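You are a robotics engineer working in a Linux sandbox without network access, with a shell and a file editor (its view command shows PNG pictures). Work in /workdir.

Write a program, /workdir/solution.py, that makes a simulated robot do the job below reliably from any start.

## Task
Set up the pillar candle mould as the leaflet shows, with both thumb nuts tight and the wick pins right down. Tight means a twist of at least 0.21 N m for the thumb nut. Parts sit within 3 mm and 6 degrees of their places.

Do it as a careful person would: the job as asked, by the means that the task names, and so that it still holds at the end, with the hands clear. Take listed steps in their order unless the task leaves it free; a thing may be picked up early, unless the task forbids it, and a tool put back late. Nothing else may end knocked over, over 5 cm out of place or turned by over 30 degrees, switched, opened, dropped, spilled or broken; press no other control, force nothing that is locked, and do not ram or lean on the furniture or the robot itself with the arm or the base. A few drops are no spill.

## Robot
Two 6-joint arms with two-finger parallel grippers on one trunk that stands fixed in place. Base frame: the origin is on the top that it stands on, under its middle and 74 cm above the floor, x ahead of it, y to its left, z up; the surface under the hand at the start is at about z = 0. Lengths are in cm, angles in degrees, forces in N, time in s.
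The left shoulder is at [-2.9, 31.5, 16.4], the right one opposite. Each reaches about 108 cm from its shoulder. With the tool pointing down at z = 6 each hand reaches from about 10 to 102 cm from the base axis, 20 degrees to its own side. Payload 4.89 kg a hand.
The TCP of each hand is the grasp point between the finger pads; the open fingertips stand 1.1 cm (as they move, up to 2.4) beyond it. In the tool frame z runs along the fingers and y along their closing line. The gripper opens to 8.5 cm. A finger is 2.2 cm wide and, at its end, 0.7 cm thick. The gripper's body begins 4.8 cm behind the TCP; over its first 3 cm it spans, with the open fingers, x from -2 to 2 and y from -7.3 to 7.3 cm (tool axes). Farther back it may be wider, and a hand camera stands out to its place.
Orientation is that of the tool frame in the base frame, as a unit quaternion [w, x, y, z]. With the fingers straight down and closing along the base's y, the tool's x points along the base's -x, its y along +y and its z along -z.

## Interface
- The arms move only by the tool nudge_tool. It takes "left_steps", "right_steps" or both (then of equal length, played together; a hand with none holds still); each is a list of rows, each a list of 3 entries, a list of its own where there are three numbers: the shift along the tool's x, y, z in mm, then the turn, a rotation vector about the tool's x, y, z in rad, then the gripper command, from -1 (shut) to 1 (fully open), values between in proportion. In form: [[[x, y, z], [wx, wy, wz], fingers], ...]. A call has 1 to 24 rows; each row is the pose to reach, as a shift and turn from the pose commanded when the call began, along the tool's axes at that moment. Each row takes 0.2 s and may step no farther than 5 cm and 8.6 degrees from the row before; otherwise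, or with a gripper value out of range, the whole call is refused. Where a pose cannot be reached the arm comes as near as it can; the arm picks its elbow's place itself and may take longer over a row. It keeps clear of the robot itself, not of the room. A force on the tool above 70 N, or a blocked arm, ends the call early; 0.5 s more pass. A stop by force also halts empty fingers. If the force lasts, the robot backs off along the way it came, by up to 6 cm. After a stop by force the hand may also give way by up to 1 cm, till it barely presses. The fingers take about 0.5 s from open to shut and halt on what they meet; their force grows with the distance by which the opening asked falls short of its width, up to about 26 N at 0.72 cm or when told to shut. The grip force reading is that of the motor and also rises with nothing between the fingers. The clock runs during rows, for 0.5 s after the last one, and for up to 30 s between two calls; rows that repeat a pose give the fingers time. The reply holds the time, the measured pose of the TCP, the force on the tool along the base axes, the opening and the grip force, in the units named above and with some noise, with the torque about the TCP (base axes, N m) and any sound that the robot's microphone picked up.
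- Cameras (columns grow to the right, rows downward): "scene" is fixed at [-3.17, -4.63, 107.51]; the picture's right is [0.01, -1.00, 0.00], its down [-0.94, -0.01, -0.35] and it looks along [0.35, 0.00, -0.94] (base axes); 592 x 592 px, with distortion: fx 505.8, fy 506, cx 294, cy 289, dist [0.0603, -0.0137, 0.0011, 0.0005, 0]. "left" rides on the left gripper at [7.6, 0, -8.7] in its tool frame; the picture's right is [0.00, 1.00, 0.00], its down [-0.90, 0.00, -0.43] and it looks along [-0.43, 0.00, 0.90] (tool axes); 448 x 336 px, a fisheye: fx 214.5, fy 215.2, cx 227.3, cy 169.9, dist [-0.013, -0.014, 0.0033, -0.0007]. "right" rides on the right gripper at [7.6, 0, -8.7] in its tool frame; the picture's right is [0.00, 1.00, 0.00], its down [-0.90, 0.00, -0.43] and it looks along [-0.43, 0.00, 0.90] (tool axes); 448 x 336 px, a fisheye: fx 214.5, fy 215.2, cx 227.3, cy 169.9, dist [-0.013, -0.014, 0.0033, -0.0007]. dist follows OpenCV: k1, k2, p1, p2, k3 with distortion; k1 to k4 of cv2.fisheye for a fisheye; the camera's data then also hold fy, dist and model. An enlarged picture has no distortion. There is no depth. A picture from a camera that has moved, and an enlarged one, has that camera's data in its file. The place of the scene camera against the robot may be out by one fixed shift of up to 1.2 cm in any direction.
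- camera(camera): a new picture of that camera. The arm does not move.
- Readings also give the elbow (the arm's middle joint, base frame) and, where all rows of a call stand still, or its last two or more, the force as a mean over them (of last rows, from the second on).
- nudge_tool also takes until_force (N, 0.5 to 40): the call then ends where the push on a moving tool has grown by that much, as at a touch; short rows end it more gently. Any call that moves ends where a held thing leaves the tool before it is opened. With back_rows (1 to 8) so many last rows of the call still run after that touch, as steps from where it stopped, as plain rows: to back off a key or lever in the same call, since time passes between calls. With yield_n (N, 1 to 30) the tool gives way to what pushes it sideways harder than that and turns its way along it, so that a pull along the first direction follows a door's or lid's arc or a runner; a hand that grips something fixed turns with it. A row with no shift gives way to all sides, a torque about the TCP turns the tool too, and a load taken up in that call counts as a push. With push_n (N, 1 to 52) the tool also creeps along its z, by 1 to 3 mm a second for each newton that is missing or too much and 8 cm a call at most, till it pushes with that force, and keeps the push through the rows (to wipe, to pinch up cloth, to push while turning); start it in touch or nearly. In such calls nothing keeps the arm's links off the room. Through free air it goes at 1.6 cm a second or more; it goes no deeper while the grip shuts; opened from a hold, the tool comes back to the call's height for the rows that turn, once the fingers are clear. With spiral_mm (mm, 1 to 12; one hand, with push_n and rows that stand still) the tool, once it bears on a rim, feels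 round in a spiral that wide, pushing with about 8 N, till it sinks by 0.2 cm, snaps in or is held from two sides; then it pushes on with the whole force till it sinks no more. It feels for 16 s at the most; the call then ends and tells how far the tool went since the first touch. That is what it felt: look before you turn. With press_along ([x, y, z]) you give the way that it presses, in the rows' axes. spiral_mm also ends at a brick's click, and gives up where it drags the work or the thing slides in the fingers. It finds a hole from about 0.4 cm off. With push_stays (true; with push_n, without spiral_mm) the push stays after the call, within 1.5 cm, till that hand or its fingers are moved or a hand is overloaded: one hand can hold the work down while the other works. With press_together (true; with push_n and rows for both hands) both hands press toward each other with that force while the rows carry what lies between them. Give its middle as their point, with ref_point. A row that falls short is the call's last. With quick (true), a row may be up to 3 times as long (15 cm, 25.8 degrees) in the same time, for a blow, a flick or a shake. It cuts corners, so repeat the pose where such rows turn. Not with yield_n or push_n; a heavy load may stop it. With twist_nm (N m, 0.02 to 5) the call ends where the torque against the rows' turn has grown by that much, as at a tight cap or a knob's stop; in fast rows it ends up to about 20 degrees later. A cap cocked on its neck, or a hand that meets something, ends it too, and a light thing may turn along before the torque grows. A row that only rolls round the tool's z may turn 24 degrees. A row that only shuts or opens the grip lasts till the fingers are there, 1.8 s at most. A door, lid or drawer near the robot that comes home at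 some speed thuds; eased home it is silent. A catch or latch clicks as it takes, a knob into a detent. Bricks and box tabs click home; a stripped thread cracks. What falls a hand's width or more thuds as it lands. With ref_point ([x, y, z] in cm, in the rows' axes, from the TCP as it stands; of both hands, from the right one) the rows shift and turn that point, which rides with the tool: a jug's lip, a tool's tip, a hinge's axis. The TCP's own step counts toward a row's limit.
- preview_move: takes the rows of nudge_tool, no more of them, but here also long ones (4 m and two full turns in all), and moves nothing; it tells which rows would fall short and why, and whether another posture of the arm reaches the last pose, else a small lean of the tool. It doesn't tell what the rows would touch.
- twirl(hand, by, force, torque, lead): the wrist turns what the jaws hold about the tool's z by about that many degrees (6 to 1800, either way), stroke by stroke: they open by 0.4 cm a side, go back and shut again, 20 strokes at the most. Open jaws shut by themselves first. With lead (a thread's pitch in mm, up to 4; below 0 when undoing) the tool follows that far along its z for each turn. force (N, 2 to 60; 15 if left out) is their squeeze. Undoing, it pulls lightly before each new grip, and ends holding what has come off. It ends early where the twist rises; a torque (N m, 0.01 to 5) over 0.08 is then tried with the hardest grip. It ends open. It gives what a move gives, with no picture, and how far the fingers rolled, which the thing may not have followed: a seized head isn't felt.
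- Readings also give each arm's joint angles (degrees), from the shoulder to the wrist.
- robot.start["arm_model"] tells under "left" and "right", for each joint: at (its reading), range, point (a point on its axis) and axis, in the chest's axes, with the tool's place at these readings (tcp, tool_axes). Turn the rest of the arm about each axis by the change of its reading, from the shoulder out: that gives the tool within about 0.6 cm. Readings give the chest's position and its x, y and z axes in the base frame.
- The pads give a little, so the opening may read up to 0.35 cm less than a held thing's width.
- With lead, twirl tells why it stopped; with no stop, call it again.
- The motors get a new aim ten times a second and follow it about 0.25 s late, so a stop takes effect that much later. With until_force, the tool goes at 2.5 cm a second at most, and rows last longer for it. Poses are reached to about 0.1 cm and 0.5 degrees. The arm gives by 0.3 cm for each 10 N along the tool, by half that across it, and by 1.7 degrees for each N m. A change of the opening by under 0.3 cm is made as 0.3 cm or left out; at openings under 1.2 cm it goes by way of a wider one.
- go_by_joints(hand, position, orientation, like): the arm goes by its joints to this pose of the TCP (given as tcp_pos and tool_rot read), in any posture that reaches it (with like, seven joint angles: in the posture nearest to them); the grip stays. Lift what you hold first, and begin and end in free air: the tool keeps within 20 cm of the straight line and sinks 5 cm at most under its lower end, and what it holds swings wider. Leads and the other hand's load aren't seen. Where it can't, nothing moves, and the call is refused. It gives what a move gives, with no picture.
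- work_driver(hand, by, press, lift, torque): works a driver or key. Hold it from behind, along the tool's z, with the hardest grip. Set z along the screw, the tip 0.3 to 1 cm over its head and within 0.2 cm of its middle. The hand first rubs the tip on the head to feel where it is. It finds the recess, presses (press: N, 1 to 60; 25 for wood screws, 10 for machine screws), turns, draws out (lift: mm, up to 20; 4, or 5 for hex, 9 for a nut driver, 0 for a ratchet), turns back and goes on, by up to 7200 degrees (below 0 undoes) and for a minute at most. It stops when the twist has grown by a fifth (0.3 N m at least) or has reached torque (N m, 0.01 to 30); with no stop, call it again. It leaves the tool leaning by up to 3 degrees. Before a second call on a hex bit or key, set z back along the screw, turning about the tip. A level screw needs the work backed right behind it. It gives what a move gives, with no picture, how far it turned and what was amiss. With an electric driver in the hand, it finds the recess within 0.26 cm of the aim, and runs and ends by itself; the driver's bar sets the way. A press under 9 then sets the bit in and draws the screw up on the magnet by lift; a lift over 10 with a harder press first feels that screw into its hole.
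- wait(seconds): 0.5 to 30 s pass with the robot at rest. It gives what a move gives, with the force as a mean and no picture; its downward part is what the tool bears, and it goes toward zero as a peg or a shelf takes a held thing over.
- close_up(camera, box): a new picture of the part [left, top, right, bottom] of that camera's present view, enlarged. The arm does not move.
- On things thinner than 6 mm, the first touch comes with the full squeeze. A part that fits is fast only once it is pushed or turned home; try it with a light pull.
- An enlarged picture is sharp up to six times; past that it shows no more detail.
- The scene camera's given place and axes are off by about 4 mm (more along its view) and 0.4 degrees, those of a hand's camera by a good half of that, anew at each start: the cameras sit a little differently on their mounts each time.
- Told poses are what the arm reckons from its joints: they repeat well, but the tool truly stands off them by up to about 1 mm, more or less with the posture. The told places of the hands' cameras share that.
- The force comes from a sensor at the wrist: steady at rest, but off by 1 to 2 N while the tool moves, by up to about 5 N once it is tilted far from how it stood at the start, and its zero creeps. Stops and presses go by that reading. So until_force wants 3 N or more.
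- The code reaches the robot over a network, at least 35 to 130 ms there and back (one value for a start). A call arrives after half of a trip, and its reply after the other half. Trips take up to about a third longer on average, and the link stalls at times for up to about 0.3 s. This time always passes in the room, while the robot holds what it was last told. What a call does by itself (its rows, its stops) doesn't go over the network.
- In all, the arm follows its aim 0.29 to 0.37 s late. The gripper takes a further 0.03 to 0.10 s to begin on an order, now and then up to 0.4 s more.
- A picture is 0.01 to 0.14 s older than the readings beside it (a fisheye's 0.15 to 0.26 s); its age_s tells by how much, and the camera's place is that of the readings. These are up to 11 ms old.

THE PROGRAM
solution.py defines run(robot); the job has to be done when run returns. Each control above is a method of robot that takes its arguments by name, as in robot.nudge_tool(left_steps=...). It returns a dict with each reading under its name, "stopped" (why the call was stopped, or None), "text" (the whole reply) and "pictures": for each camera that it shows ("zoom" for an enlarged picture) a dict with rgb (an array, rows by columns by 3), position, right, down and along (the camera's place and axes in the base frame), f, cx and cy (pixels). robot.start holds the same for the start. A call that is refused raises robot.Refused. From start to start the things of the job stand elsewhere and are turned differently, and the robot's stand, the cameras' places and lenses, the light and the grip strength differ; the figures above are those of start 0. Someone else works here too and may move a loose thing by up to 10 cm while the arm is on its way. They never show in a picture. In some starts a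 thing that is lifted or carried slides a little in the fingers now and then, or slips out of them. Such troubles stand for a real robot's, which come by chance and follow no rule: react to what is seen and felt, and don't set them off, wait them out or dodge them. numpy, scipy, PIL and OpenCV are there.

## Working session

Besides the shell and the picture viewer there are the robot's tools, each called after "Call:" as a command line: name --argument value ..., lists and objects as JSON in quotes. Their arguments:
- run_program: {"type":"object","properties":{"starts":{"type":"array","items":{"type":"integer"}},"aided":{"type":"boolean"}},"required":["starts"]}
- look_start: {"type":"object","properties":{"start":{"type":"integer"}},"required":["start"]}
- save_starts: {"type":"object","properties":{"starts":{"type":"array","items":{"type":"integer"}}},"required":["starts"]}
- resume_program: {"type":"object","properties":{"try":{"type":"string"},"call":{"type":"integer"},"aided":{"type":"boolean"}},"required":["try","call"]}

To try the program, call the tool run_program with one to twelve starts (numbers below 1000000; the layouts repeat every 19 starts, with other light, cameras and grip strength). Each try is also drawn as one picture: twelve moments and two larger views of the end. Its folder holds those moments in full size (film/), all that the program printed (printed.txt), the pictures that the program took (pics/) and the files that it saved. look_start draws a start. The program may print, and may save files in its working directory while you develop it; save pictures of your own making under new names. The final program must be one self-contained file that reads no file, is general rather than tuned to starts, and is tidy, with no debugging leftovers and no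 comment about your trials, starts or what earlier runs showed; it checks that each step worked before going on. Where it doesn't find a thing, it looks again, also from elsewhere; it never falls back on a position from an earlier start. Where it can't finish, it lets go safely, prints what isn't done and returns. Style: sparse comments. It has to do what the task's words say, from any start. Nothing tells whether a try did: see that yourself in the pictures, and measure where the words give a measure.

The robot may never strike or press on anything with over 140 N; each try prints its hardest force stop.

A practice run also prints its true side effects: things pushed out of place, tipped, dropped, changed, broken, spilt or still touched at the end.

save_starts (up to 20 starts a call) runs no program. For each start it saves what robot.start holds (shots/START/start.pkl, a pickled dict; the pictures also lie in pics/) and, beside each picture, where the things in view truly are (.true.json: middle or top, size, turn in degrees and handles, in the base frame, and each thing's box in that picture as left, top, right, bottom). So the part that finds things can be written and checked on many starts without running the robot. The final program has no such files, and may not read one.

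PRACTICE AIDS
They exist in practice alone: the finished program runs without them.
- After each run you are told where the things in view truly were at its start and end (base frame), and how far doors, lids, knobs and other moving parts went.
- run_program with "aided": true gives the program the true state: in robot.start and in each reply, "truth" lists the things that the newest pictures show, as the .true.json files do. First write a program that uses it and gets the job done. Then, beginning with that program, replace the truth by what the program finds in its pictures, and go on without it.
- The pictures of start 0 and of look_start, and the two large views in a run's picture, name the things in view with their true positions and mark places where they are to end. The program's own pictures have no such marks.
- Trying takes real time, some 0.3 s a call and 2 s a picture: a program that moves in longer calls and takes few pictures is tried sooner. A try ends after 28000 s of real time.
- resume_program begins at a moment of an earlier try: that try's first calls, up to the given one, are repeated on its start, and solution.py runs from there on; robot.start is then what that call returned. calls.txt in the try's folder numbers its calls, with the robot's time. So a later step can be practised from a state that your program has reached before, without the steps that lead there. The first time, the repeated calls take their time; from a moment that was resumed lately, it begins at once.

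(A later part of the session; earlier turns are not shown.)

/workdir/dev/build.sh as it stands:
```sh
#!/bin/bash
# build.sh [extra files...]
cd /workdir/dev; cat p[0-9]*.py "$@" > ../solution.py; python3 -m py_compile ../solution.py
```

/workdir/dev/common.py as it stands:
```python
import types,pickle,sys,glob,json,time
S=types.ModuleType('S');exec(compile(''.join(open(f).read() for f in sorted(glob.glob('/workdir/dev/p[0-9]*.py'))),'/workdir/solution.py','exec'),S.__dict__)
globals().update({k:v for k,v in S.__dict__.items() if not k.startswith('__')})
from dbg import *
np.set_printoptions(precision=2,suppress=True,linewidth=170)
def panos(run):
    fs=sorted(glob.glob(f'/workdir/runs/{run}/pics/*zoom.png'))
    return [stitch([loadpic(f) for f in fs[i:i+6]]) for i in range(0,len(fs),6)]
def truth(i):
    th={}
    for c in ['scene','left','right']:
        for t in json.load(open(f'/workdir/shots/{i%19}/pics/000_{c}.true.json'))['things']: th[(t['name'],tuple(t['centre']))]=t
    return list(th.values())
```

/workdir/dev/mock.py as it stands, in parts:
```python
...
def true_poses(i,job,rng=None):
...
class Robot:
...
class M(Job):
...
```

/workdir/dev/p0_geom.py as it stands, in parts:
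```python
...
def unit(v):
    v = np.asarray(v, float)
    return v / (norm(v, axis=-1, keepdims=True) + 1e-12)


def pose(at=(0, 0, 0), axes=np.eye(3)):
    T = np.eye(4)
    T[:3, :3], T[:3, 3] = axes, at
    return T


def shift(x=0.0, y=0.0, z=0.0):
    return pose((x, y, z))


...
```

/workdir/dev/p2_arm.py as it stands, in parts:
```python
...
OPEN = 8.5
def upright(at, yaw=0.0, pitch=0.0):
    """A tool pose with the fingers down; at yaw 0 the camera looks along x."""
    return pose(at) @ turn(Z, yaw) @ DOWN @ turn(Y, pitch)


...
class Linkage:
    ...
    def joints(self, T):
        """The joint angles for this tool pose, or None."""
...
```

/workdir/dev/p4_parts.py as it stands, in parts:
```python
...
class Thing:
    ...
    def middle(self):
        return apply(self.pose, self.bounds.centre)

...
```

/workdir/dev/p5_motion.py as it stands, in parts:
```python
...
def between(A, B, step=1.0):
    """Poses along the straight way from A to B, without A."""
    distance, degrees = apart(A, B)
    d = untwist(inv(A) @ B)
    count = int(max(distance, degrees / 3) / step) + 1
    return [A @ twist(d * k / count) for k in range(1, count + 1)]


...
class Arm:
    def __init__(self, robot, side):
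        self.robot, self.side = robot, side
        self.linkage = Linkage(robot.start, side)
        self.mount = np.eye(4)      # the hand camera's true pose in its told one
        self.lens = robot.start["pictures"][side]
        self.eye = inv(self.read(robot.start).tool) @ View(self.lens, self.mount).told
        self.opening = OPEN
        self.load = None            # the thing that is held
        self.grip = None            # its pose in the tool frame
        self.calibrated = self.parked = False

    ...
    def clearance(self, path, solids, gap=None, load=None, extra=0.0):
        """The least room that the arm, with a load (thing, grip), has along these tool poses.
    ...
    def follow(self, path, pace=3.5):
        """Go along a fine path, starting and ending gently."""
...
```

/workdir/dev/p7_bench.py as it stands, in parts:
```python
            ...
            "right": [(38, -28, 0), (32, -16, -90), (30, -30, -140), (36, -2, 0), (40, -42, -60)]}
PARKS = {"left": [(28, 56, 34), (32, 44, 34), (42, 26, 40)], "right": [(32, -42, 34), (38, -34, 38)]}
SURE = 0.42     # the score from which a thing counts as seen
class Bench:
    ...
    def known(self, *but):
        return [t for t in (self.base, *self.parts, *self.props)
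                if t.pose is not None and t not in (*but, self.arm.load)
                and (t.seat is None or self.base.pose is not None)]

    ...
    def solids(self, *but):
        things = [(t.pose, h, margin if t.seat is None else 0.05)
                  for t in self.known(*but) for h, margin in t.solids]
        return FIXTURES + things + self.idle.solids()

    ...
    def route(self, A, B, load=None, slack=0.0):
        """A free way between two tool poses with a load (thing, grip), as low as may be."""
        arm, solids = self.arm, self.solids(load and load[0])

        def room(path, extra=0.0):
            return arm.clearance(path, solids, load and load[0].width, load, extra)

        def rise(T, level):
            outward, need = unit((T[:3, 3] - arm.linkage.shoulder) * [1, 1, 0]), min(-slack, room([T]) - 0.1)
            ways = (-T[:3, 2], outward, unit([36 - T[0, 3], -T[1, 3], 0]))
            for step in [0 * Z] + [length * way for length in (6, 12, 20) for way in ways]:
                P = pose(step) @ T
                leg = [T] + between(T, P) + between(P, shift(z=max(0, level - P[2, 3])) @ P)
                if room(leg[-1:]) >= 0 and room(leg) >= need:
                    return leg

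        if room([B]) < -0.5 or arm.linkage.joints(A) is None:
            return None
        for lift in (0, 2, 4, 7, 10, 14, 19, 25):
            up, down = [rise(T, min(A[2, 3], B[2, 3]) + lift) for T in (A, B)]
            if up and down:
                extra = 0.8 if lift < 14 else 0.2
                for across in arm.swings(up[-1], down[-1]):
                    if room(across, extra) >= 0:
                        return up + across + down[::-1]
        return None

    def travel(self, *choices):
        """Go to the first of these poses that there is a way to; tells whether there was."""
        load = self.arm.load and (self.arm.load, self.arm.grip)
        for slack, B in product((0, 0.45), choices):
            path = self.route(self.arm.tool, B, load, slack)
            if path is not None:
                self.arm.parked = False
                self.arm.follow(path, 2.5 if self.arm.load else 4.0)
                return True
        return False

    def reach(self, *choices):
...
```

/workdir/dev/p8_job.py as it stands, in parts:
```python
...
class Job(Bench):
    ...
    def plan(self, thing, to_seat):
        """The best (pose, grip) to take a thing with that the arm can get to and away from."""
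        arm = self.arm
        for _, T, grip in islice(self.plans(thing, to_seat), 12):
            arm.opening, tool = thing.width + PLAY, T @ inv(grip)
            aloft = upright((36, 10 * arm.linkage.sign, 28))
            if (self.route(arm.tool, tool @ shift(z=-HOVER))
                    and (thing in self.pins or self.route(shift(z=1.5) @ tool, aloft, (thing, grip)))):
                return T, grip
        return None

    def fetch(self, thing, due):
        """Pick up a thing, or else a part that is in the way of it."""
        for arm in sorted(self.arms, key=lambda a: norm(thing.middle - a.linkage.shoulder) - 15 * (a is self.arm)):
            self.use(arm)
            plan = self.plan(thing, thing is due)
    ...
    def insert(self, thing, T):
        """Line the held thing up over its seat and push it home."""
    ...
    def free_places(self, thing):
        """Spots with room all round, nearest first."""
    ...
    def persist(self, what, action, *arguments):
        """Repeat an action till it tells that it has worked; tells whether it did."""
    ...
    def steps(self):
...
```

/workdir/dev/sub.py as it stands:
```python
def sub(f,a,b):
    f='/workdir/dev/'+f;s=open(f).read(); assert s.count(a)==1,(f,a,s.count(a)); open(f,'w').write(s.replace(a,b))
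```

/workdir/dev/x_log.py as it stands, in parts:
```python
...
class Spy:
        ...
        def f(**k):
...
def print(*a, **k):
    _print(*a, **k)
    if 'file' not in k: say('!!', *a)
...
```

```bash
cd /workdir; cat dev/runmock.sh; cat dev/mock.py | head -150
```

```text
cd /workdir/dev
f(){ grep -v unreach | uniq -c | cut -c7-200 | sed 's/R:clba R:thnu[/0-9]* R:thnu[/0-9]* R:wipi[/0-9]* R:wipi[/0-9]* R:wipi.*/ok/'; }
( (timeout 500 python3 mock.py 0 1 2 3 4 5 6 7 8 9 2>&1;  SEED=1 timeout 200 python3 mock.py 5 7 12 14 15 16 2>&1) | f > /tmp/o1 & (timeout 500 python3 mock.py 10 11 12 13 14 15 16 17 18 2>&1; SEED=2 timeout 200 python3 mock.py 5 7 12 14 15 16 2>&1) | f > /tmp/o2; wait); cat /tmp/o1 /tmp/o2 | head -60
from common import *
exec(open('/workdir/dev/x_aid.py').read().split('def note(')[0]+'def from_truth('+open('/workdir/dev/x_aid.py').read().split('def from_truth(')[1],S.__dict__)
def true_poses(i,job,rng=None):
    P={};th=[t for t in truth(i) if 'size' in t]
    names={'mould leaflet':'leaflet','laundry basket':'basket'}
    for t in th:
        name=names.get(t['name'],t['name'].replace(' mould tube',' tube'))
        for k in (job.base,*job.parts,*job.props):
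            if k.name==name and k not in P:
                yaw=t['yaw']+(180 if k is job.base else 90 if k in job.props else 0);R=turn(Z,yaw);tl=t.get('tilt',0)
                P[k]=pose(t['centre'])@R@pose(-k.bounds.centre)
                if k in job.props or k is job.base:P[k][2,3]=0
                if tl>5:P[k]=(t,tl)
                break
    if job.boards[1] not in P: P[job.boards[1]]=pose(P[job.bar][:3,3]*[1,1,0]-[0,8,0])
    if job.boards[0] not in P:
        c=P[job.boards[1]][:3,3];P[job.boards[0]]=pose((c[0],c[1]+57,0))
    for k,v in P.items():
        if isinstance(v,tuple):
            t,tl=v;c=np.array(t['centre'])
            if k.kind=='tube': R=turn(Z,np.random.default_rng(i+SEED).uniform(0,180) if SEED else t['yaw'])@turn(X,90)
            else:
                d=c[:2]-P[job.boards[0]][:2,3];d=np.array([np.sign(d[0]),0,0]) if abs(d[0])-14>abs(d[1])-12 else np.array([0,np.sign(d[1]),0])
                R=turn(np.cross(Z,d),tl)
            P[k]=pose(c)@R@pose(-k.bounds.centre)
    for k in job.props[:2]:
        if k not in P:P[k]=pose((57,0,0) if k.name=='leaflet' else (P[job.props[0]][0,3]+1.5,max(41.5,P[job.props[0]][1,3]+38),0))
    return P
class Robot:
    class Refused(Exception):pass
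    def __init__(s,i):
        s.start=pickle.load(open(f'/workdir/shots/{i}/start.pkl','rb'));s.r={k:v for k,v in s.start.items()};s.t=0
    def nudge_tool(s,**k):
        j=s.job;a=j.arm;rows=k[a.side+'_steps'];last=np.eye(4)
        for d,w,g in rows:
            T=twist(np.r_[np.array(d)/10,w]);x=apart(last,T);assert x[0]<=5 and x[1]<=8.6,x;last=T
        T=a.tool@last;s.t+=.2*len(rows)+.5
        if 'until_force' in k and a.load and a.load.kind!='pin': T=shift(z=.4)@T
        if 'until_force' in k and a.opening==0 and not a.load: T=shift(z=.4)@T
        q=a.linkage.joints(T)
        if q is None: print('   unreachable',T[:3,3]);q=a.q
        x=Rotation.from_matrix(T[:3,:3]).as_quat()
        s.r.update({a.side+'_tcp_pos':T[:3,3].tolist(),a.side+'_tool_rot':[x[3],*x[:3]],a.side+'_joint angles':np.insert(q,2,0),a.side+'_finger_gap':a.load.width if a.load else a.opening})
        if a.load:s.P[a.load]=T@a.grip
        return s.r
    def wait(s,**k):s.t+=.5;return s.r
    def twirl(s,**k):
        return dict(s.r,stopped='the twist torque asked')
class M(Job):
    def watch(s,t,*a,**k):
        return t.twin(s.robot.P[t],t.pose) if t.seat is None and t.fold<30 and not t.flips else t.pose,.8
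    def review(s,t):pass
    def regard(s):pass
    def glance(s,L,height=33):
        r=[1 for x,y,yaw in L if s.travel(upright((x,y,height),yaw))]
        if len(r)<len(L):s.o.append(f'views{len(r)}/{len(L)}')
        class K: view=types.SimpleNamespace()
        return [K for _ in r]
    def identify(s,things,sk,area=None):
        for t in things:
            if t.pose is None:t.pose=s.robot.P[t]
        return []
    def calibrate(s):
        at=np.r_[s.base.pose[:2,3].clip((24,-12),(38,10)),24]
        for yaw in (0,100,-100):s.reach(upright(at,yaw*s.arm.linkage.sign))
        s.arm.calibrated=True
    def take(s,t,T,g):
        s.o.append(f'{"" if s.arm is s.left else "R:"}{t.name[:2]}{t.kind[:2]}'+(f'/{lean(g):.0f}' if lean(g)>1 else ''));Job.take(s,t,T,g)
    def set_down(s):
        t=s.arm.load;Job.set_down(s);s.o.append(f'>({t.middle[0]:.0f},{t.middle[1]:.0f})')
SEED=int(os.environ.get('SEED',0)) if (os:=__import__('os')) else 0
if __name__=='__main__':
  for i in map(int,sys.argv[1:]):
    r=Robot(i);j=r.job=M(r);r.P=true_poses(i,j);j.o=[];t0=time.time()
    for st in [*j.steps(),('end',j.finish)]:
        if not j.persist(*st):print('STUCK',st[0]);break
    print(i,f'cpu {time.time()-t0:.0f} t {r.t:.0f}',' '.join(j.o),flush=True)
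```

```bash
cd /workdir/dev; python3 - <<'E'
from sub import sub
sub('p7_bench.py','''"left": [(28, 56, 34), (32, 44, 34), (42, 26, 40)]''','''"left": [(50, 34, 36), (42, 34, 36), (42, 26, 40)]''')
E
./build.sh; timeout 560 bash runmock.sh
```

```text
1 0 cpu 9 t 478 rose/10 hese/10 sqse rotu hetu sqtu ok
9 placing the square tube: no free way for the left arm
1 1 cpu 122 t 526 rose/10 hese sqse rotu hetu sqtu/45 >(34,50) sqtu/30 ok
1 2 cpu 12 t 522 rotu/20 >(36,46) rose hese sqse rotu hetu sqtu ok
1 3 cpu 10 t 496 rotu/20 >(24,14) rose/20 hese sqse rotu hetu sqtu ok
1 4 cpu 11 t 524 rotu/30 >(34,50) rose/10 hese sqse rotu hetu sqtu ok
1 5 cpu 16 t 568 rotu/45 >(42,4) rose/30 hese sqse/10 rotu hetu sqtu/70 >(36,50) sqtu/45 >(38,50) sqtu ok
1 6 cpu 11 t 504 rotu/45 >(24,2) rose/30 hese/20 sqse/10 rotu hetu sqtu ok
1 7 cpu 27 t 573 rose/20 hese sqse rotu/70 >(34,50) rotu/55 >(28,-20) R:rotu hetu sqtu/70 >(32,14) sqtu/30 ok
1 8 cpu 11 t 500 rotu/20 >(36,48) rose hese/30 sqse rotu hetu sqtu ok
1 9 cpu 13 t 518 rotu/30 >(40,-8) rose/20 hese sqse rotu hetu sqtu ok
1 5 cpu 16 t 554 rotu/45 >(42,4) rose/30 hese sqse/10 rotu hetu sqtu/90 >(36,50) sqtu/45 >(38,50) sqtu ok
1 7 cpu 14 t 546 rose/20 hese sqse rotu/55 >(38,48) rotu hetu sqtu/45 >(32,14) sqtu ok
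1 12 cpu 10 t 531 rotu/20 >(34,50) rose/10 hese sqse rotu hetu sqtu/45 >(40,50) sqtu ok
1 14 cpu 12 t 553 rose/10 hese sqse rotu/45 >(24,10) rotu hetu sqtu/70 >(36,44) sqtu/45 >(36,44) sqtu ok
1 15 cpu 13 t 568 rose hese sqtu >(34,50) sqse rotu/90 >(48,8) rotu/45 >(48,8) rotu hetu sqtu ok
1 16 cpu 19 t 530 rose/45 >(30,16) rose hese sqse rotu/55 >(42,18) rotu hetu sqtu ok
1 10 cpu 13 t 561 rotu/10 >(24,16) rose/30 hese hetu >(34,20) sqse rotu hetu sqtu/90 >(30,20) sqtu/45 >(30,20) sqtu ok
1 11 cpu 11 t 513 rotu/20 >(36,42) rose hese sqse/10 rotu hetu sqtu ok
1 12 cpu 12 t 555 rotu/20 >(34,50) rose/10 hese sqse rotu hetu sqtu/70 >(40,50) sqtu/45 >(40,50) sqtu ok
1 13 cpu 10 t 508 rotu/10 >(36,44) rose hese sqse rotu hetu sqtu ok
1 14 cpu 11 t 553 rose/10 hese sqse rotu/55 >(24,10) rotu hetu sqtu/70 >(36,44) sqtu/45 >(36,44) sqtu ok
6 placing the round tube: no place to put the round tube down
1 15 cpu 376 t 562 rose hese sqtu >(34,50) sqse rotu/45 >(44,48) rotu hetu sqtu ok
1 16 cpu 23 t 538 rose/45 >(30,16) rose hese sqse rotu/55 >(42,18) rotu hetu sqtu ok
1 17 cpu 8 t 487 rose hese sqse rotu hetu sqtu ok
1 18 cpu 6 t 511 rotu >(36,48) rose/30 hese sqse rotu hetu sqtu ok
1 5 cpu 12 t 553 rotu/45 >(42,4) rose/30 hese sqse/10 rotu hetu sqtu/90 >(36,50) sqtu/45 >(38,50) sqtu ok
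1 7 cpu 15 t 550 rose/20 hese sqse rotu/55 >(40,50) rotu hetu sqtu/55 >(32,14) sqtu ok
1 12 cpu 10 t 533 rotu/20 >(34,50) rose/10 hese sqse rotu hetu sqtu/45 >(40,50) sqtu ok
1 14 cpu 10 t 556 rose/10 hese sqse rotu/90 >(24,10) rotu/45 >(24,10) rotu hetu sqtu/55 >(36,44) sqtu ok
1 15 cpu 9 t 541 rose hese sqtu >(34,50) sqse rotu/45 >(48,8) rotu hetu sqtu ok
1 16 cpu 10 t 526 rose/45 >(30,16) rose hese sqse rotu/55 >(42,18) rotu hetu sqtu ok
```

```bash
cd /workdir/dev; grep -n '^PARKS' p7_bench.py; cat why.py | head -40; cat > /tmp/dbg1.py <<'E'
import sys; sys.path.insert(0,'/workdir/dev')
from mock import *
i=int(sys.argv[1])
class D(M):
    def reach(s,*c):
        try: return M.reach(s,*c)
        except Mishap:
            import traceback
            a=s.arm
            print('FAIL from',a.tool[:3,3].round(1),a.tool[:3,2].round(2),a.q.round(),'load',a.load and a.load.name,'to',[(T[:3,3].round(1),T[:3,2].round(2),a.linkage.joints(T) is not None and a.linkage.joints(T).round()) for T in c])
            print([f.name for f in traceback.extract_stack()][-6:], s.o[-3:])
            load=a.load and (a.load,a.grip)
            for T in (a.tool,*c): print(' room',a.clearance([T],s.solids(a.load),None,load))
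            raise SystemExit
r=Robot(i);j=r.job=D(r);r.P=true_poses(i,j);j.o=[]
for st in [*j.steps(),('end',j.finish)]:
    if not j.persist(*st):print('STUCK',st[0]);break
E
timeout 200 python3 /tmp/dbg1.py 1
```

```text
12:PARKS = {"left": [(50, 34, 36), (42, 34, 36), (42, 26, 40)], "right": [(32, -42, 34), (38, -34, 38)]}
from mock import *
def why(j,t,place,pitches=PITCHES):
    names=['table','wall','pole','pole2']+[k.name for k in j.known(t) for _ in k.solids]
    for p in pitches:
        g=grip_for(t,p);so=j.solids(t);res=[]
        for S_ in t.twins:
            T=place@S_;tool=T@inv(g)
            if tool[2,2]<-.45 and j.arm.linkage.joints(tool) is not None: res.append((j.ease(t,T,g,so),T))
        if not res: print('   ',p,'no ik');continue
        r,T=max(res,key=lambda x:x[0])
        own=j.ease(t,T,g,[])
        print('   ',p,len(res),round(r,1),'own',round(own,1),[(names[i] if i<len(names) else 'arm',round(e,1)) for i,s in enumerate(so) if own>=0 and (e:=float(j.ease(t,T,g,[s])))<0])
if __name__=='__main__':
  for a in sys.argv[1:]:
    i,k=map(int,a.split(':'));r=Robot(i);j=r.job=M(r);r.P=true_poses(i,j);j.o=[];j.begin()
    for t,T in r.P.items():
        if t not in j.parts or j.parts.index(t)>=k:t.pose=T
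    t=j.parts[k];print(i,t.name,t.middle,'axis',t.pose[:3,2],'basket',j.props[1].middle);why(j,t,t.pose)
FAIL from [31.8 53.9 11.1] [ 0.35 -0.61 -0.71] [-82. -15. 141.  88.  64.  29.] load None to [(array([50., 34., 36.]), array([ 0.,  0., -1.]), array([-7., -9., 96., 87., 90., -7.])), (array([42., 34., 36.]), array([ 0.,  0., -1.]), array([ -9., -20., 104.,  84.,  90.,  -9.])), (array([42., 26., 40.]), array([ 0.,  0., -1.]), array([  4., -16.,  96.,  80.,  90.,   4.]))]
['persist', 'install', 'fetch', 'use', 'park', 'reach'] ['hetu', 'sqtu/45', '>(34,50)']
 room 0.9153313540300114
 room 3.0
 room 3.0
 room 3.0
```

```bash
cd /workdir/dev; cat > /tmp/dbg1.py <<'E'
import sys; sys.path.insert(0,'/workdir/dev')
from mock import *
i=int(sys.argv[1])
def names(s,*but): return ['table','back','right','shelf','stand','pole']+[k.name for k in s.known(*but) for _ in k.solids]+['arm']*40
def blame(s,path,load=None):
    a=s.arm;so=s.solids(a.load)
    own=a.clearance(path,[],None,load)
    return round(own,2),[(n,round(e,2)) for n,x in zip(names(s),so) if own>-1e9 and (e:=float(a.clearance(path,[x],None,load)))<0.3 and e<own]
class D(M):
    def reach(s,*c):
        try: return M.reach(s,*c)
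        except Mishap:
            a=s.arm;A=a.tool
            print([(t.name,t.middle.round()) for t in s.known()])
            for k in (2,6,12,20,25): print('up',k,blame(s,between(A,shift(z=k)@A)), a.linkage.joints(shift(z=k)@A))
            for k in (6,12,20): print('back',k,blame(s,between(A,A@shift(z=-k))), a.linkage.joints(A@shift(z=-k)))
            raise SystemExit
r=Robot(i);j=r.job=D(r);r.P=true_poses(i,j);j.o=[]
for st in [*j.steps(),('end',j.finish)]:
    if not j.persist(*st):print('STUCK',st[0]);break
E
timeout 200 python3 /tmp/dbg1.py 1
```

```text
[('mould base', array([29.,  0.,  6.])), ('round seal', array([34.,  4.,  2.])), ('hexagonal seal', array([29.,  0.,  2.])), ('square seal', array([24., -4.,  2.])), ('round tube', array([34.,  4.,  6.])), ('hexagonal tube', array([29.,  0.,  6.])), ('square tube', array([34., 50.,  4.])), ('leaflet', array([57.,  1., 13.])), ('basket', array([59., 42.,  7.])), ('tube board', array([31., 30.,  1.]))]
up 2 (np.float64(2.58), []) [-82.12 -16.9  138.78  83.6   64.27  28.81]
up 6 (np.float64(2.57), []) [-82.12 -20.57 134.39  75.54  64.27  28.81]
up 12 (np.float64(2.58), []) [-82.12 -23.94 127.04  64.81  64.27  28.81]
up 20 (np.float64(2.58), []) [-82.12 -25.45 116.06  52.32  64.27  28.81]
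up 25 (np.float64(2.58), []) [-82.12 -25.08 108.54  45.17  64.27  28.81]
back 6 (np.float64(2.75), [('shelf', 0.1)]) [-86.83 -15.04 133.4   78.42  67.24  24.8 ]
back 12 (np.float64(2.76), [('shelf', -0.25)]) [-90.71 -13.77 125.41  70.54  69.76  21.63]
back 20 (np.float64(2.76), [('shelf', -0.25)]) [-94.85 -10.3  113.87  61.42  72.51  18.37]
```

```bash
cd /workdir/dev; python3 - <<'E'
from sub import sub
sub('p7_bench.py','''        def rise(T, level):
            outward, need = unit((T[:3, 3] - arm.linkage.shoulder) * [1, 1, 0]), min(-slack, room([T]) - 0.1)
            ways = (-T[:3, 2], outward, unit([36 - T[0, 3], -T[1, 3], 0]))
            for step in [0 * Z] + [length * way for length in (6, 12, 20) for way in ways]:
                P = pose(step) @ T
                leg = [T] + between(T, P) + between(P, shift(z=max(0, level - P[2, 3])) @ P)
                if room(leg[-1:]) >= 0 and room(leg) >= need:
                    return leg
''','''        def rise(T, level, detour):
            outward, inward = unit([(T[:3, 3] - arm.linkage.shoulder) * [1, 1, 0], [36 - T[0, 3], -T[1, 3], 0]])
            need = min(-slack, room([T]) - 0.1)
            for step in [0 * Z] + [k * way for k in (6, 12, 20) for way in (-T[:3, 2], outward, inward)]:
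                P = pose(step) @ T
                top = shift(z=max(0, level - P[2, 3])) @ P
                leg = [T] + between(T, P) + between(P, top) + between(top, pose(detour * inward) @ top)
                if room(leg[-1:]) >= 0 and room(leg) >= need:
                    return leg
''')
sub('p7_bench.py','''        for lift in (0, 2, 4, 7, 10, 14, 19, 25):
            up, down = [rise(T, min(A[2, 3], B[2, 3]) + lift) for T in (A, B)]
''','''        for lift, detour in [(k, 0) for k in (0, 2, 4, 7, 10, 14, 19, 25)] + [(10, 14), (19, 14)]:
            up, down = [rise(T, min(A[2, 3], B[2, 3]) + lift, detour) for T in (A, B)]
''')
E
./build.sh; cat > /tmp/dbg2.py <<'E'
import sys; sys.path.insert(0,'/workdir/dev')
from mock import *
i=int(sys.argv[1])
def names(s,*but): return ['table','back','right','shelf','stand','pole']+[k.name for k in s.known(*but) for _ in k.solids]+['arm']*40
class D(M):
    def set_down(s):
        t=s.arm.load
        if t.name=='round tube':
            print([(t.name,t.middle.round()) for t in s.known()], s.arm.tool.round(2), s.arm.q.round())
            print([tuple(p.round(1).tolist()) for p in s.free_places(t)][:60])
            s.dbg=1
        try: return M.set_down(s)
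        except Mishap: raise SystemExit
    def travel(s,*c):
        r=M.travel(s,*c)
        if getattr(s,'dbg',0): print('travel',c[0][:3,3].round(),s.arm.linkage.joints(c[0]).round(),r)
        return r
r=Robot(i);j=r.job=D(r);r.P=true_poses(i,j);j.o=[]
for st in [*j.steps(),('end',j.finish)]:
    if not j.persist(*st):print('STUCK',st[0]);break
E
(timeout 200 python3 mock.py 1 &  timeout 200 python3 /tmp/dbg2.py 15 | head -30; wait)
```

```text
1 cpu 10 t 513 rose/10 hese sqse rotu hetu sqtu/45 >(34,50) sqtu R:clba R:thnu/10 R:thnu R:wipi R:wipi R:wipi
[('mould base', array([37., -4.,  6.])), ('round seal', array([ 40., -10.,   2.])), ('hexagonal seal', array([37., -4.,  2.])), ('square seal', array([34.,  2.,  2.])), ('hexagonal tube', array([36., 31.,  6.])), ('square tube', array([34., 50.,  4.])), ('leaflet', array([63., -3., 13.])), ('basket', array([64., 42.,  7.])), ('tube board', array([34., 25.,  1.]))] [[ 0.71  0.32 -0.63 18.78]
 [ 0.11 -0.93 -0.35 31.45]
 [-0.7   0.17 -0.7   5.83]
 [ 0.    0.    0.    1.  ]] [-24. -13. 149.  90.  87. 169.]
[(48.0, 8.0, 0.0), (24.0, -14.0, 0.0), (24.0, -12.0, 0.0), (24.0, -16.0, 0.0), (24.0, -18.0, 0.0), (26.0, -18.0, 0.0), (26.0, -16.0, 0.0), (48.0, 6.0, 0.0), (24.0, -10.0, 0.0), (26.0, -20.0, 0.0), (28.0, -20.0, 0.0), (46.0, 8.0, 0.0), (26.0, -14.0, 0.0), (24.0, -8.0, 0.0), (44.0, 42.0, 0.0), (44.0, 44.0, 0.0), (44.0, 46.0, 0.0), (48.0, 4.0, 0.0), (44.0, 48.0, 0.0), (28.0, -18.0, 0.0), (44.0, 50.0, 0.0), (26.0, -12.0, 0.0), (24.0, -6.0, 0.0), (46.0, 42.0, 0.0), (46.0, 44.0, 0.0), (46.0, 6.0, 0.0), (46.0, 46.0, 0.0), (46.0, 48.0, 0.0), (28.0, -16.0, 0.0), (26.0, -10.0, 0.0), (24.0, -4.0, 0.0), (46.0, 50.0, 0.0), (48.0, 2.0, 0.0), (44.0, 8.0, 0.0), (30.0, -20.0, 0.0), (28.0, -14.0, 0.0), (26.0, -8.0, 0.0), (24.0, -2.0, 0.0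), (46.0, 4.0, 0.0), (30.0, -18.0, 0.0), (48.0, 0.0, 0.0), (28.0, -12.0, 0.0), (26.0, -6.0, 0.0), (44.0, 6.0, 0.0), (46.0, 2.0, 0.0), (30.0, -16.0, 0.0), (28.0, -10.0, 0.0), (48.0, -2.0, 0.0), (32.0, -20.0, 0.0), (30.0, -14.0, 0.0), (32.0, -18.0, 0.0)]
travel [48.  7.  9.] [ 33.  39.  76.  73. 109. -20.] False
travel [47.  8.  9.] [  43.   23.  122.  161.  133. -113.] False
travel [47.  8.  9.] [  36.   22.  134.  195.  115. -153.] False
travel [48.  9.  9.] [  4.  14. 131. 148.  45.  95.] False
travel [48.  9.  9.] [  6.  20. 113. 110.  50.  57.] False
travel [48.  9.  9.] [  8.  16. 141. 189.  56. 138.] False
travel [ 24. -11.   9.] [58. 42. 71. 67. 92. -2.] False
travel [ 25. -10.   9.] [50. 37. 79. 73. 76. 14.] False
travel [ 25. -10.   9.] [43. 29. 94. 87. 61. 33.] False
travel [24. -9.  9.] [ 36.  15. 130. 152.  45.  99.] False
travel [ 25. -10.   9.] [ 38.  20. 112. 112.  49.  60.] False
travel [24. -9.  9.] [ 42.  18. 140. 191.  58. 142.] False
travel [ 27. -14.   9.] [51. 43. 68. 68. 75. 15.] False
travel [ 27. -14.   9.] [44. 35. 85. 84. 60. 35.] False
travel [ 26. -13.   9.] [ 39.  20. 123. 152.  46. 102.] False
travel [ 27. -14.   9.] [ 40.  25. 105. 111.  48.  62.] False
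travel [ 26. -13.   9.] [ 44.  22. 133. 189.  59. 144.] False
travel [43. 46.  9.] [-61. -17. 158. 140.  45.  88.] False
travel [44. 45.  9.] [  1.   8. 137. 144. 135. -89.] False
travel [44. 45.  9.] [  -4.    9.  152.  190.  126. -133.] False
travel [43. 50.  9.] [-66. -13. 154. 136.  45.  82.] False
travel [44. 49.  9.] [ -5.   8. 140. 153. 135. -97.] False
travel [45. 44.  9.] [-54. -11. 158. 153.  45.  98.] False
travel [46. 43.  9.] [   0.   10.  148.  185.  128. -129.] False
travel [ 29. -16.   9.] [51. 47. 61. 65. 76. 15.] False
```

```bash
cd /workdir/dev; python3 - <<'E'
from sub import sub
sub('p7_bench.py','''        load = self.arm.load and (self.arm.load, self.arm.grip)
        for slack, B in product((0, 0.45), choices):
            path = self.route(self.arm.tool, B, load, slack)
            if path is not None:
                self.arm.parked = False
                self.arm.follow(path, 2.5 if self.arm.load else 4.0)
                return True
        return False
''','''        arm = self.arm
        load = arm.load and (arm.load, arm.grip)
        for slack, via, B in product((0, 0.45), (False, True), choices):
            legs = [self.route(arm.aloft if via else arm.tool, B, load, slack)]
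            if via and legs[0]:
                legs.insert(0, self.route(arm.tool, arm.aloft, load, slack))
            if all(legs):
                arm.parked = False
                for leg in legs:
                    arm.follow(leg, 2.5 if load else 4.0)
                return True
        return False
''')
sub('p5_motion.py','''        self.opening = OPEN
        self.load = None ''','''        self.aloft = upright((36, 10 * self.linkage.sign, 28))
        self.opening = OPEN
        self.load = None ''')
sub('p8_job.py','''            aloft = upright((36, 10 * arm.linkage.sign, 28))
''','')
sub('p8_job.py','self.route(shift(z=1.5) @ tool, aloft, (thing, grip))','self.route(shift(z=1.5) @ tool, arm.aloft, (thing, grip))')
E
./build.sh; timeout 560 bash runmock.sh
```

```text
(no output)
```

```bash
cd /workdir/dev; cat /tmp/o1 /tmp/o2; ps aux | grep mock | head; nproc; free -m
```

```text
1 0 cpu 8 t 478 rose/10 hese/10 sqse rotu hetu sqtu ok
1 1 cpu 10 t 513 rose/10 hese sqse rotu hetu sqtu/45 >(34,50) sqtu ok
1 2 cpu 10 t 522 rotu/20 >(36,46) rose hese sqse rotu hetu sqtu ok
1 3 cpu 8 t 496 rotu/20 >(24,14) rose/20 hese sqse rotu hetu sqtu ok
1 4 cpu 9 t 525 rotu/30 >(34,50) rose/10 hese sqse rotu hetu sqtu ok
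1 5 cpu 10 t 574 rotu/45 >(42,4) rose/30 hese sqse/10 rotu hetu sqtu/70 >(36,50) sqtu/45 >(36,50) sqtu ok
1 6 cpu 9 t 504 rotu/45 >(24,2) rose/30 hese/20 sqse/10 rotu hetu sqtu ok
1 7 cpu 18 t 555 rose/20 hese sqse rotu/45 >(34,50) rotu hetu sqtu/70 >(32,14) sqtu/30 ok
1 8 cpu 9 t 500 rotu/20 >(36,48) rose hese/30 sqse rotu hetu sqtu ok
1 9 cpu 10 t 518 rotu/30 >(40,-8) rose/20 hese sqse rotu hetu sqtu ok
1 5 cpu 11 t 561 rotu/45 >(42,4) rose/30 hese sqse/10 rotu hetu sqtu/90 >(36,50) sqtu/45 >(36,50) sqtu ok
1 7 cpu 12 t 552 rose/20 hese sqse rotu/55 >(38,48) rotu hetu sqtu/45 >(32,14) sqtu ok
1 12 cpu 9 t 531 rotu/20 >(34,50) rose/10 hese sqse rotu hetu sqtu/45 >(40,50) sqtu ok
1 14 cpu 10 t 553 rose/10 hese sqse rotu/45 >(24,10) rotu hetu sqtu/70 >(36,44) sqtu/45 >(36,44) sqtu ok
1 15 cpu 12 t 568 rose hese sqtu >(34,50) sqse rotu/90 >(48,8) rotu/45 >(48,8) rotu hetu sqtu ok
1 16 cpu 18 t 530 rose/45 >(30,16) rose hese sqse rotu/55 >(42,18) rotu hetu sqtu ok
agent     5632  0.0  0.0   4320  2632 ?        S    01:00   0:00 grep mock
2
               total        used        free      shared  buff/cache   available
Mem:            3984         314        3645          13         249        3670
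Swap:              0           0           0
```

```bash
cd /workdir/dev; (timeout 100 python3 mock.py 10 11 12 13 14 16 17 18 2>&1 | cut -c1-150 &  timeout 100 python3 -u /tmp/dbg2.py 15 | tail -n +7 | head -8; wait)
```

```text
10 cpu 8 t 561 rotu/10 >(24,16) rose/30 hese hetu >(34,20) sqse rotu hetu sqtu/90 >(30,20) sqtu/45 >(30,20) sqtu R:clba R:thnu R:thnu R:wipi R:wipi R:
11 cpu 7 t 513 rotu/20 >(36,42) rose hese sqse/10 rotu hetu sqtu R:clba R:thnu R:thnu R:wipi R:wipi R:wipi
12 cpu 8 t 554 rotu/20 >(34,50) rose/10 hese sqse rotu hetu sqtu/70 >(40,50) sqtu/45 >(40,50) sqtu R:clba R:thnu R:thnu R:wipi R:wipi R:wipi
13 cpu 7 t 508 rotu/10 >(36,44) rose hese sqse rotu hetu sqtu R:clba R:thnu/10 R:thnu R:wipi R:wipi R:wipi
14 cpu 8 t 554 rose/10 hese sqse rotu/55 >(24,10) rotu hetu sqtu/70 >(36,44) sqtu/45 >(36,44) sqtu R:clba R:thnu R:thnu R:wipi R:wipi R:wipi
16 cpu 16 t 539 rose/45 >(30,16) rose hese sqse rotu/45 >(42,18) rotu hetu sqtu R:clba R:thnu/10 R:thnu R:wipi R:wipi R:wipi
17 cpu 7 t 487 rose hese sqse rotu hetu sqtu R:clba R:thnu R:thnu R:wipi R:wipi R:wipi/10
18 cpu 6 t 511 rotu >(36,48) rose/30 hese sqse rotu hetu sqtu R:clba R:thnu R:thnu R:wipi R:wipi R:wipi
travel [47.  8.  9.] [  43.   23.  122.  161.  133. -113.] False
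travel [47.  8.  9.] [  36.   22.  134.  195.  115. -153.] False
travel [48.  9.  9.] [  4.  14. 131. 148.  45.  95.] False
travel [48.  9.  9.] [  6.  20. 113. 110.  50.  57.] False
travel [48.  9.  9.] [  8.  16. 141. 189.  56. 138.] False
travel [ 24. -11.   9.] [58. 42. 71. 67. 92. -2.] False
travel [ 25. -10.   9.] [50. 37. 79. 73. 76. 14.] False
travel [ 25. -10.   9.] [43. 29. 94. 87. 61. 33.] False
```

```bash
cd /workdir/dev; cat > /tmp/dbg2.py <<'E'
import sys; sys.path.insert(0,'/workdir/dev')
from mock import *
i=int(sys.argv[1])
def names(s,*but): return ['table','back','right','shelf','stand','pole']+[k.name for k in s.known(*but) for _ in k.solids]+['arm']*40
def blame(s,path,load=None):
    a=s.arm;so=s.solids(a.load);g=load and load[0].width
    own=a.clearance(path,[],g,load)
    return round(own,2),[(n,round(e,2)) for n,x in zip(names(s),so) if own>-1e9 and (e:=float(a.clearance(path,[x],g,load)))<0.3 and e<own]
class D(M):
    def lift(s):
        s.before=s.arm.tool;M.lift(s)
    def set_down(s):
        t=s.arm.load;a=s.arm;A=a.tool;load=(a.load,a.grip)
        if t.name=='round tube':
            print(s.before[:3,3],A[:3,3])
            for k in (1.5,2.5,3.5,4.5): print(k,s.route(shift(z=k)@s.before,a.aloft,load) is not None,blame(s,[shift(z=k)@s.before],load))
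            for k in (0,2,6,12,20,25): print('up',k,blame(s,between(A,shift(z=k)@A),load), a.linkage.joints(shift(z=k)@A))
            for k in (6,12,20): print('back',k,blame(s,between(A,A@shift(z=-k)),load), a.linkage.joints(A@shift(z=-k)))
            out=unit((A[:3,3]-a.linkage.shoulder)*[1,1,0])
            for k in (6,12,20): print('out',k,blame(s,between(A,pose(k*out)@A),load), a.linkage.joints(pose(k*out)@A))
            raise SystemExit
        return M.set_down(s)
r=Robot(i);j=r.job=D(r);r.P=true_poses(i,j);j.o=[]
for st in [*j.steps(),('end',j.finish)]:
    if not j.persist(*st):print('STUCK',st[0]);break
E
timeout 100 python3 -u /tmp/dbg2.py 15
```

```text
[18.78 31.45  3.33] [18.78 31.45  5.83]
1.5 True (np.float64(1.1), [('tube board', -2.02)])
2.5 False (np.float64(0.53), [])
3.5 False (np.float64(-0.13), [])
4.5 False (np.float64(-0.78), [])
up 0 (np.float64(0.53), []) [-24.06 -13.38 148.78  89.63  86.56 169.34]
up 2 (np.float64(-0.78), []) [-24.06 -16.82 146.91  84.32  86.56 169.34]
up 6 (np.float64(-3.41), []) [-24.06 -22.23 142.74  74.75  86.56 169.34]
up 12 (np.float64(-5.33), []) [-24.06 -27.35 135.65  62.54  86.56 169.34]
up 20 (np.float64(-5.33), []) [-24.06 -30.19 125.01  49.06  86.56 169.34]
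up 25 (np.float64(-5.33), []) [-24.06 -30.34 117.77  41.66  86.56 169.34]
back 6 (np.float64(-1.37), []) [-24.77 -12.62 140.1   81.69  87.07 168.84]
back 12 (np.float64(-1.37), []) [-25.3  -10.47 131.13  74.86  87.45 168.47]
back 20 (np.float64(-1.39), []) [-25.83  -6.3  118.59  66.47  87.83 168.1 ]
out 6 (-inf, []) None
out 12 (-inf, []) None
out 20 (-inf, []) None
```

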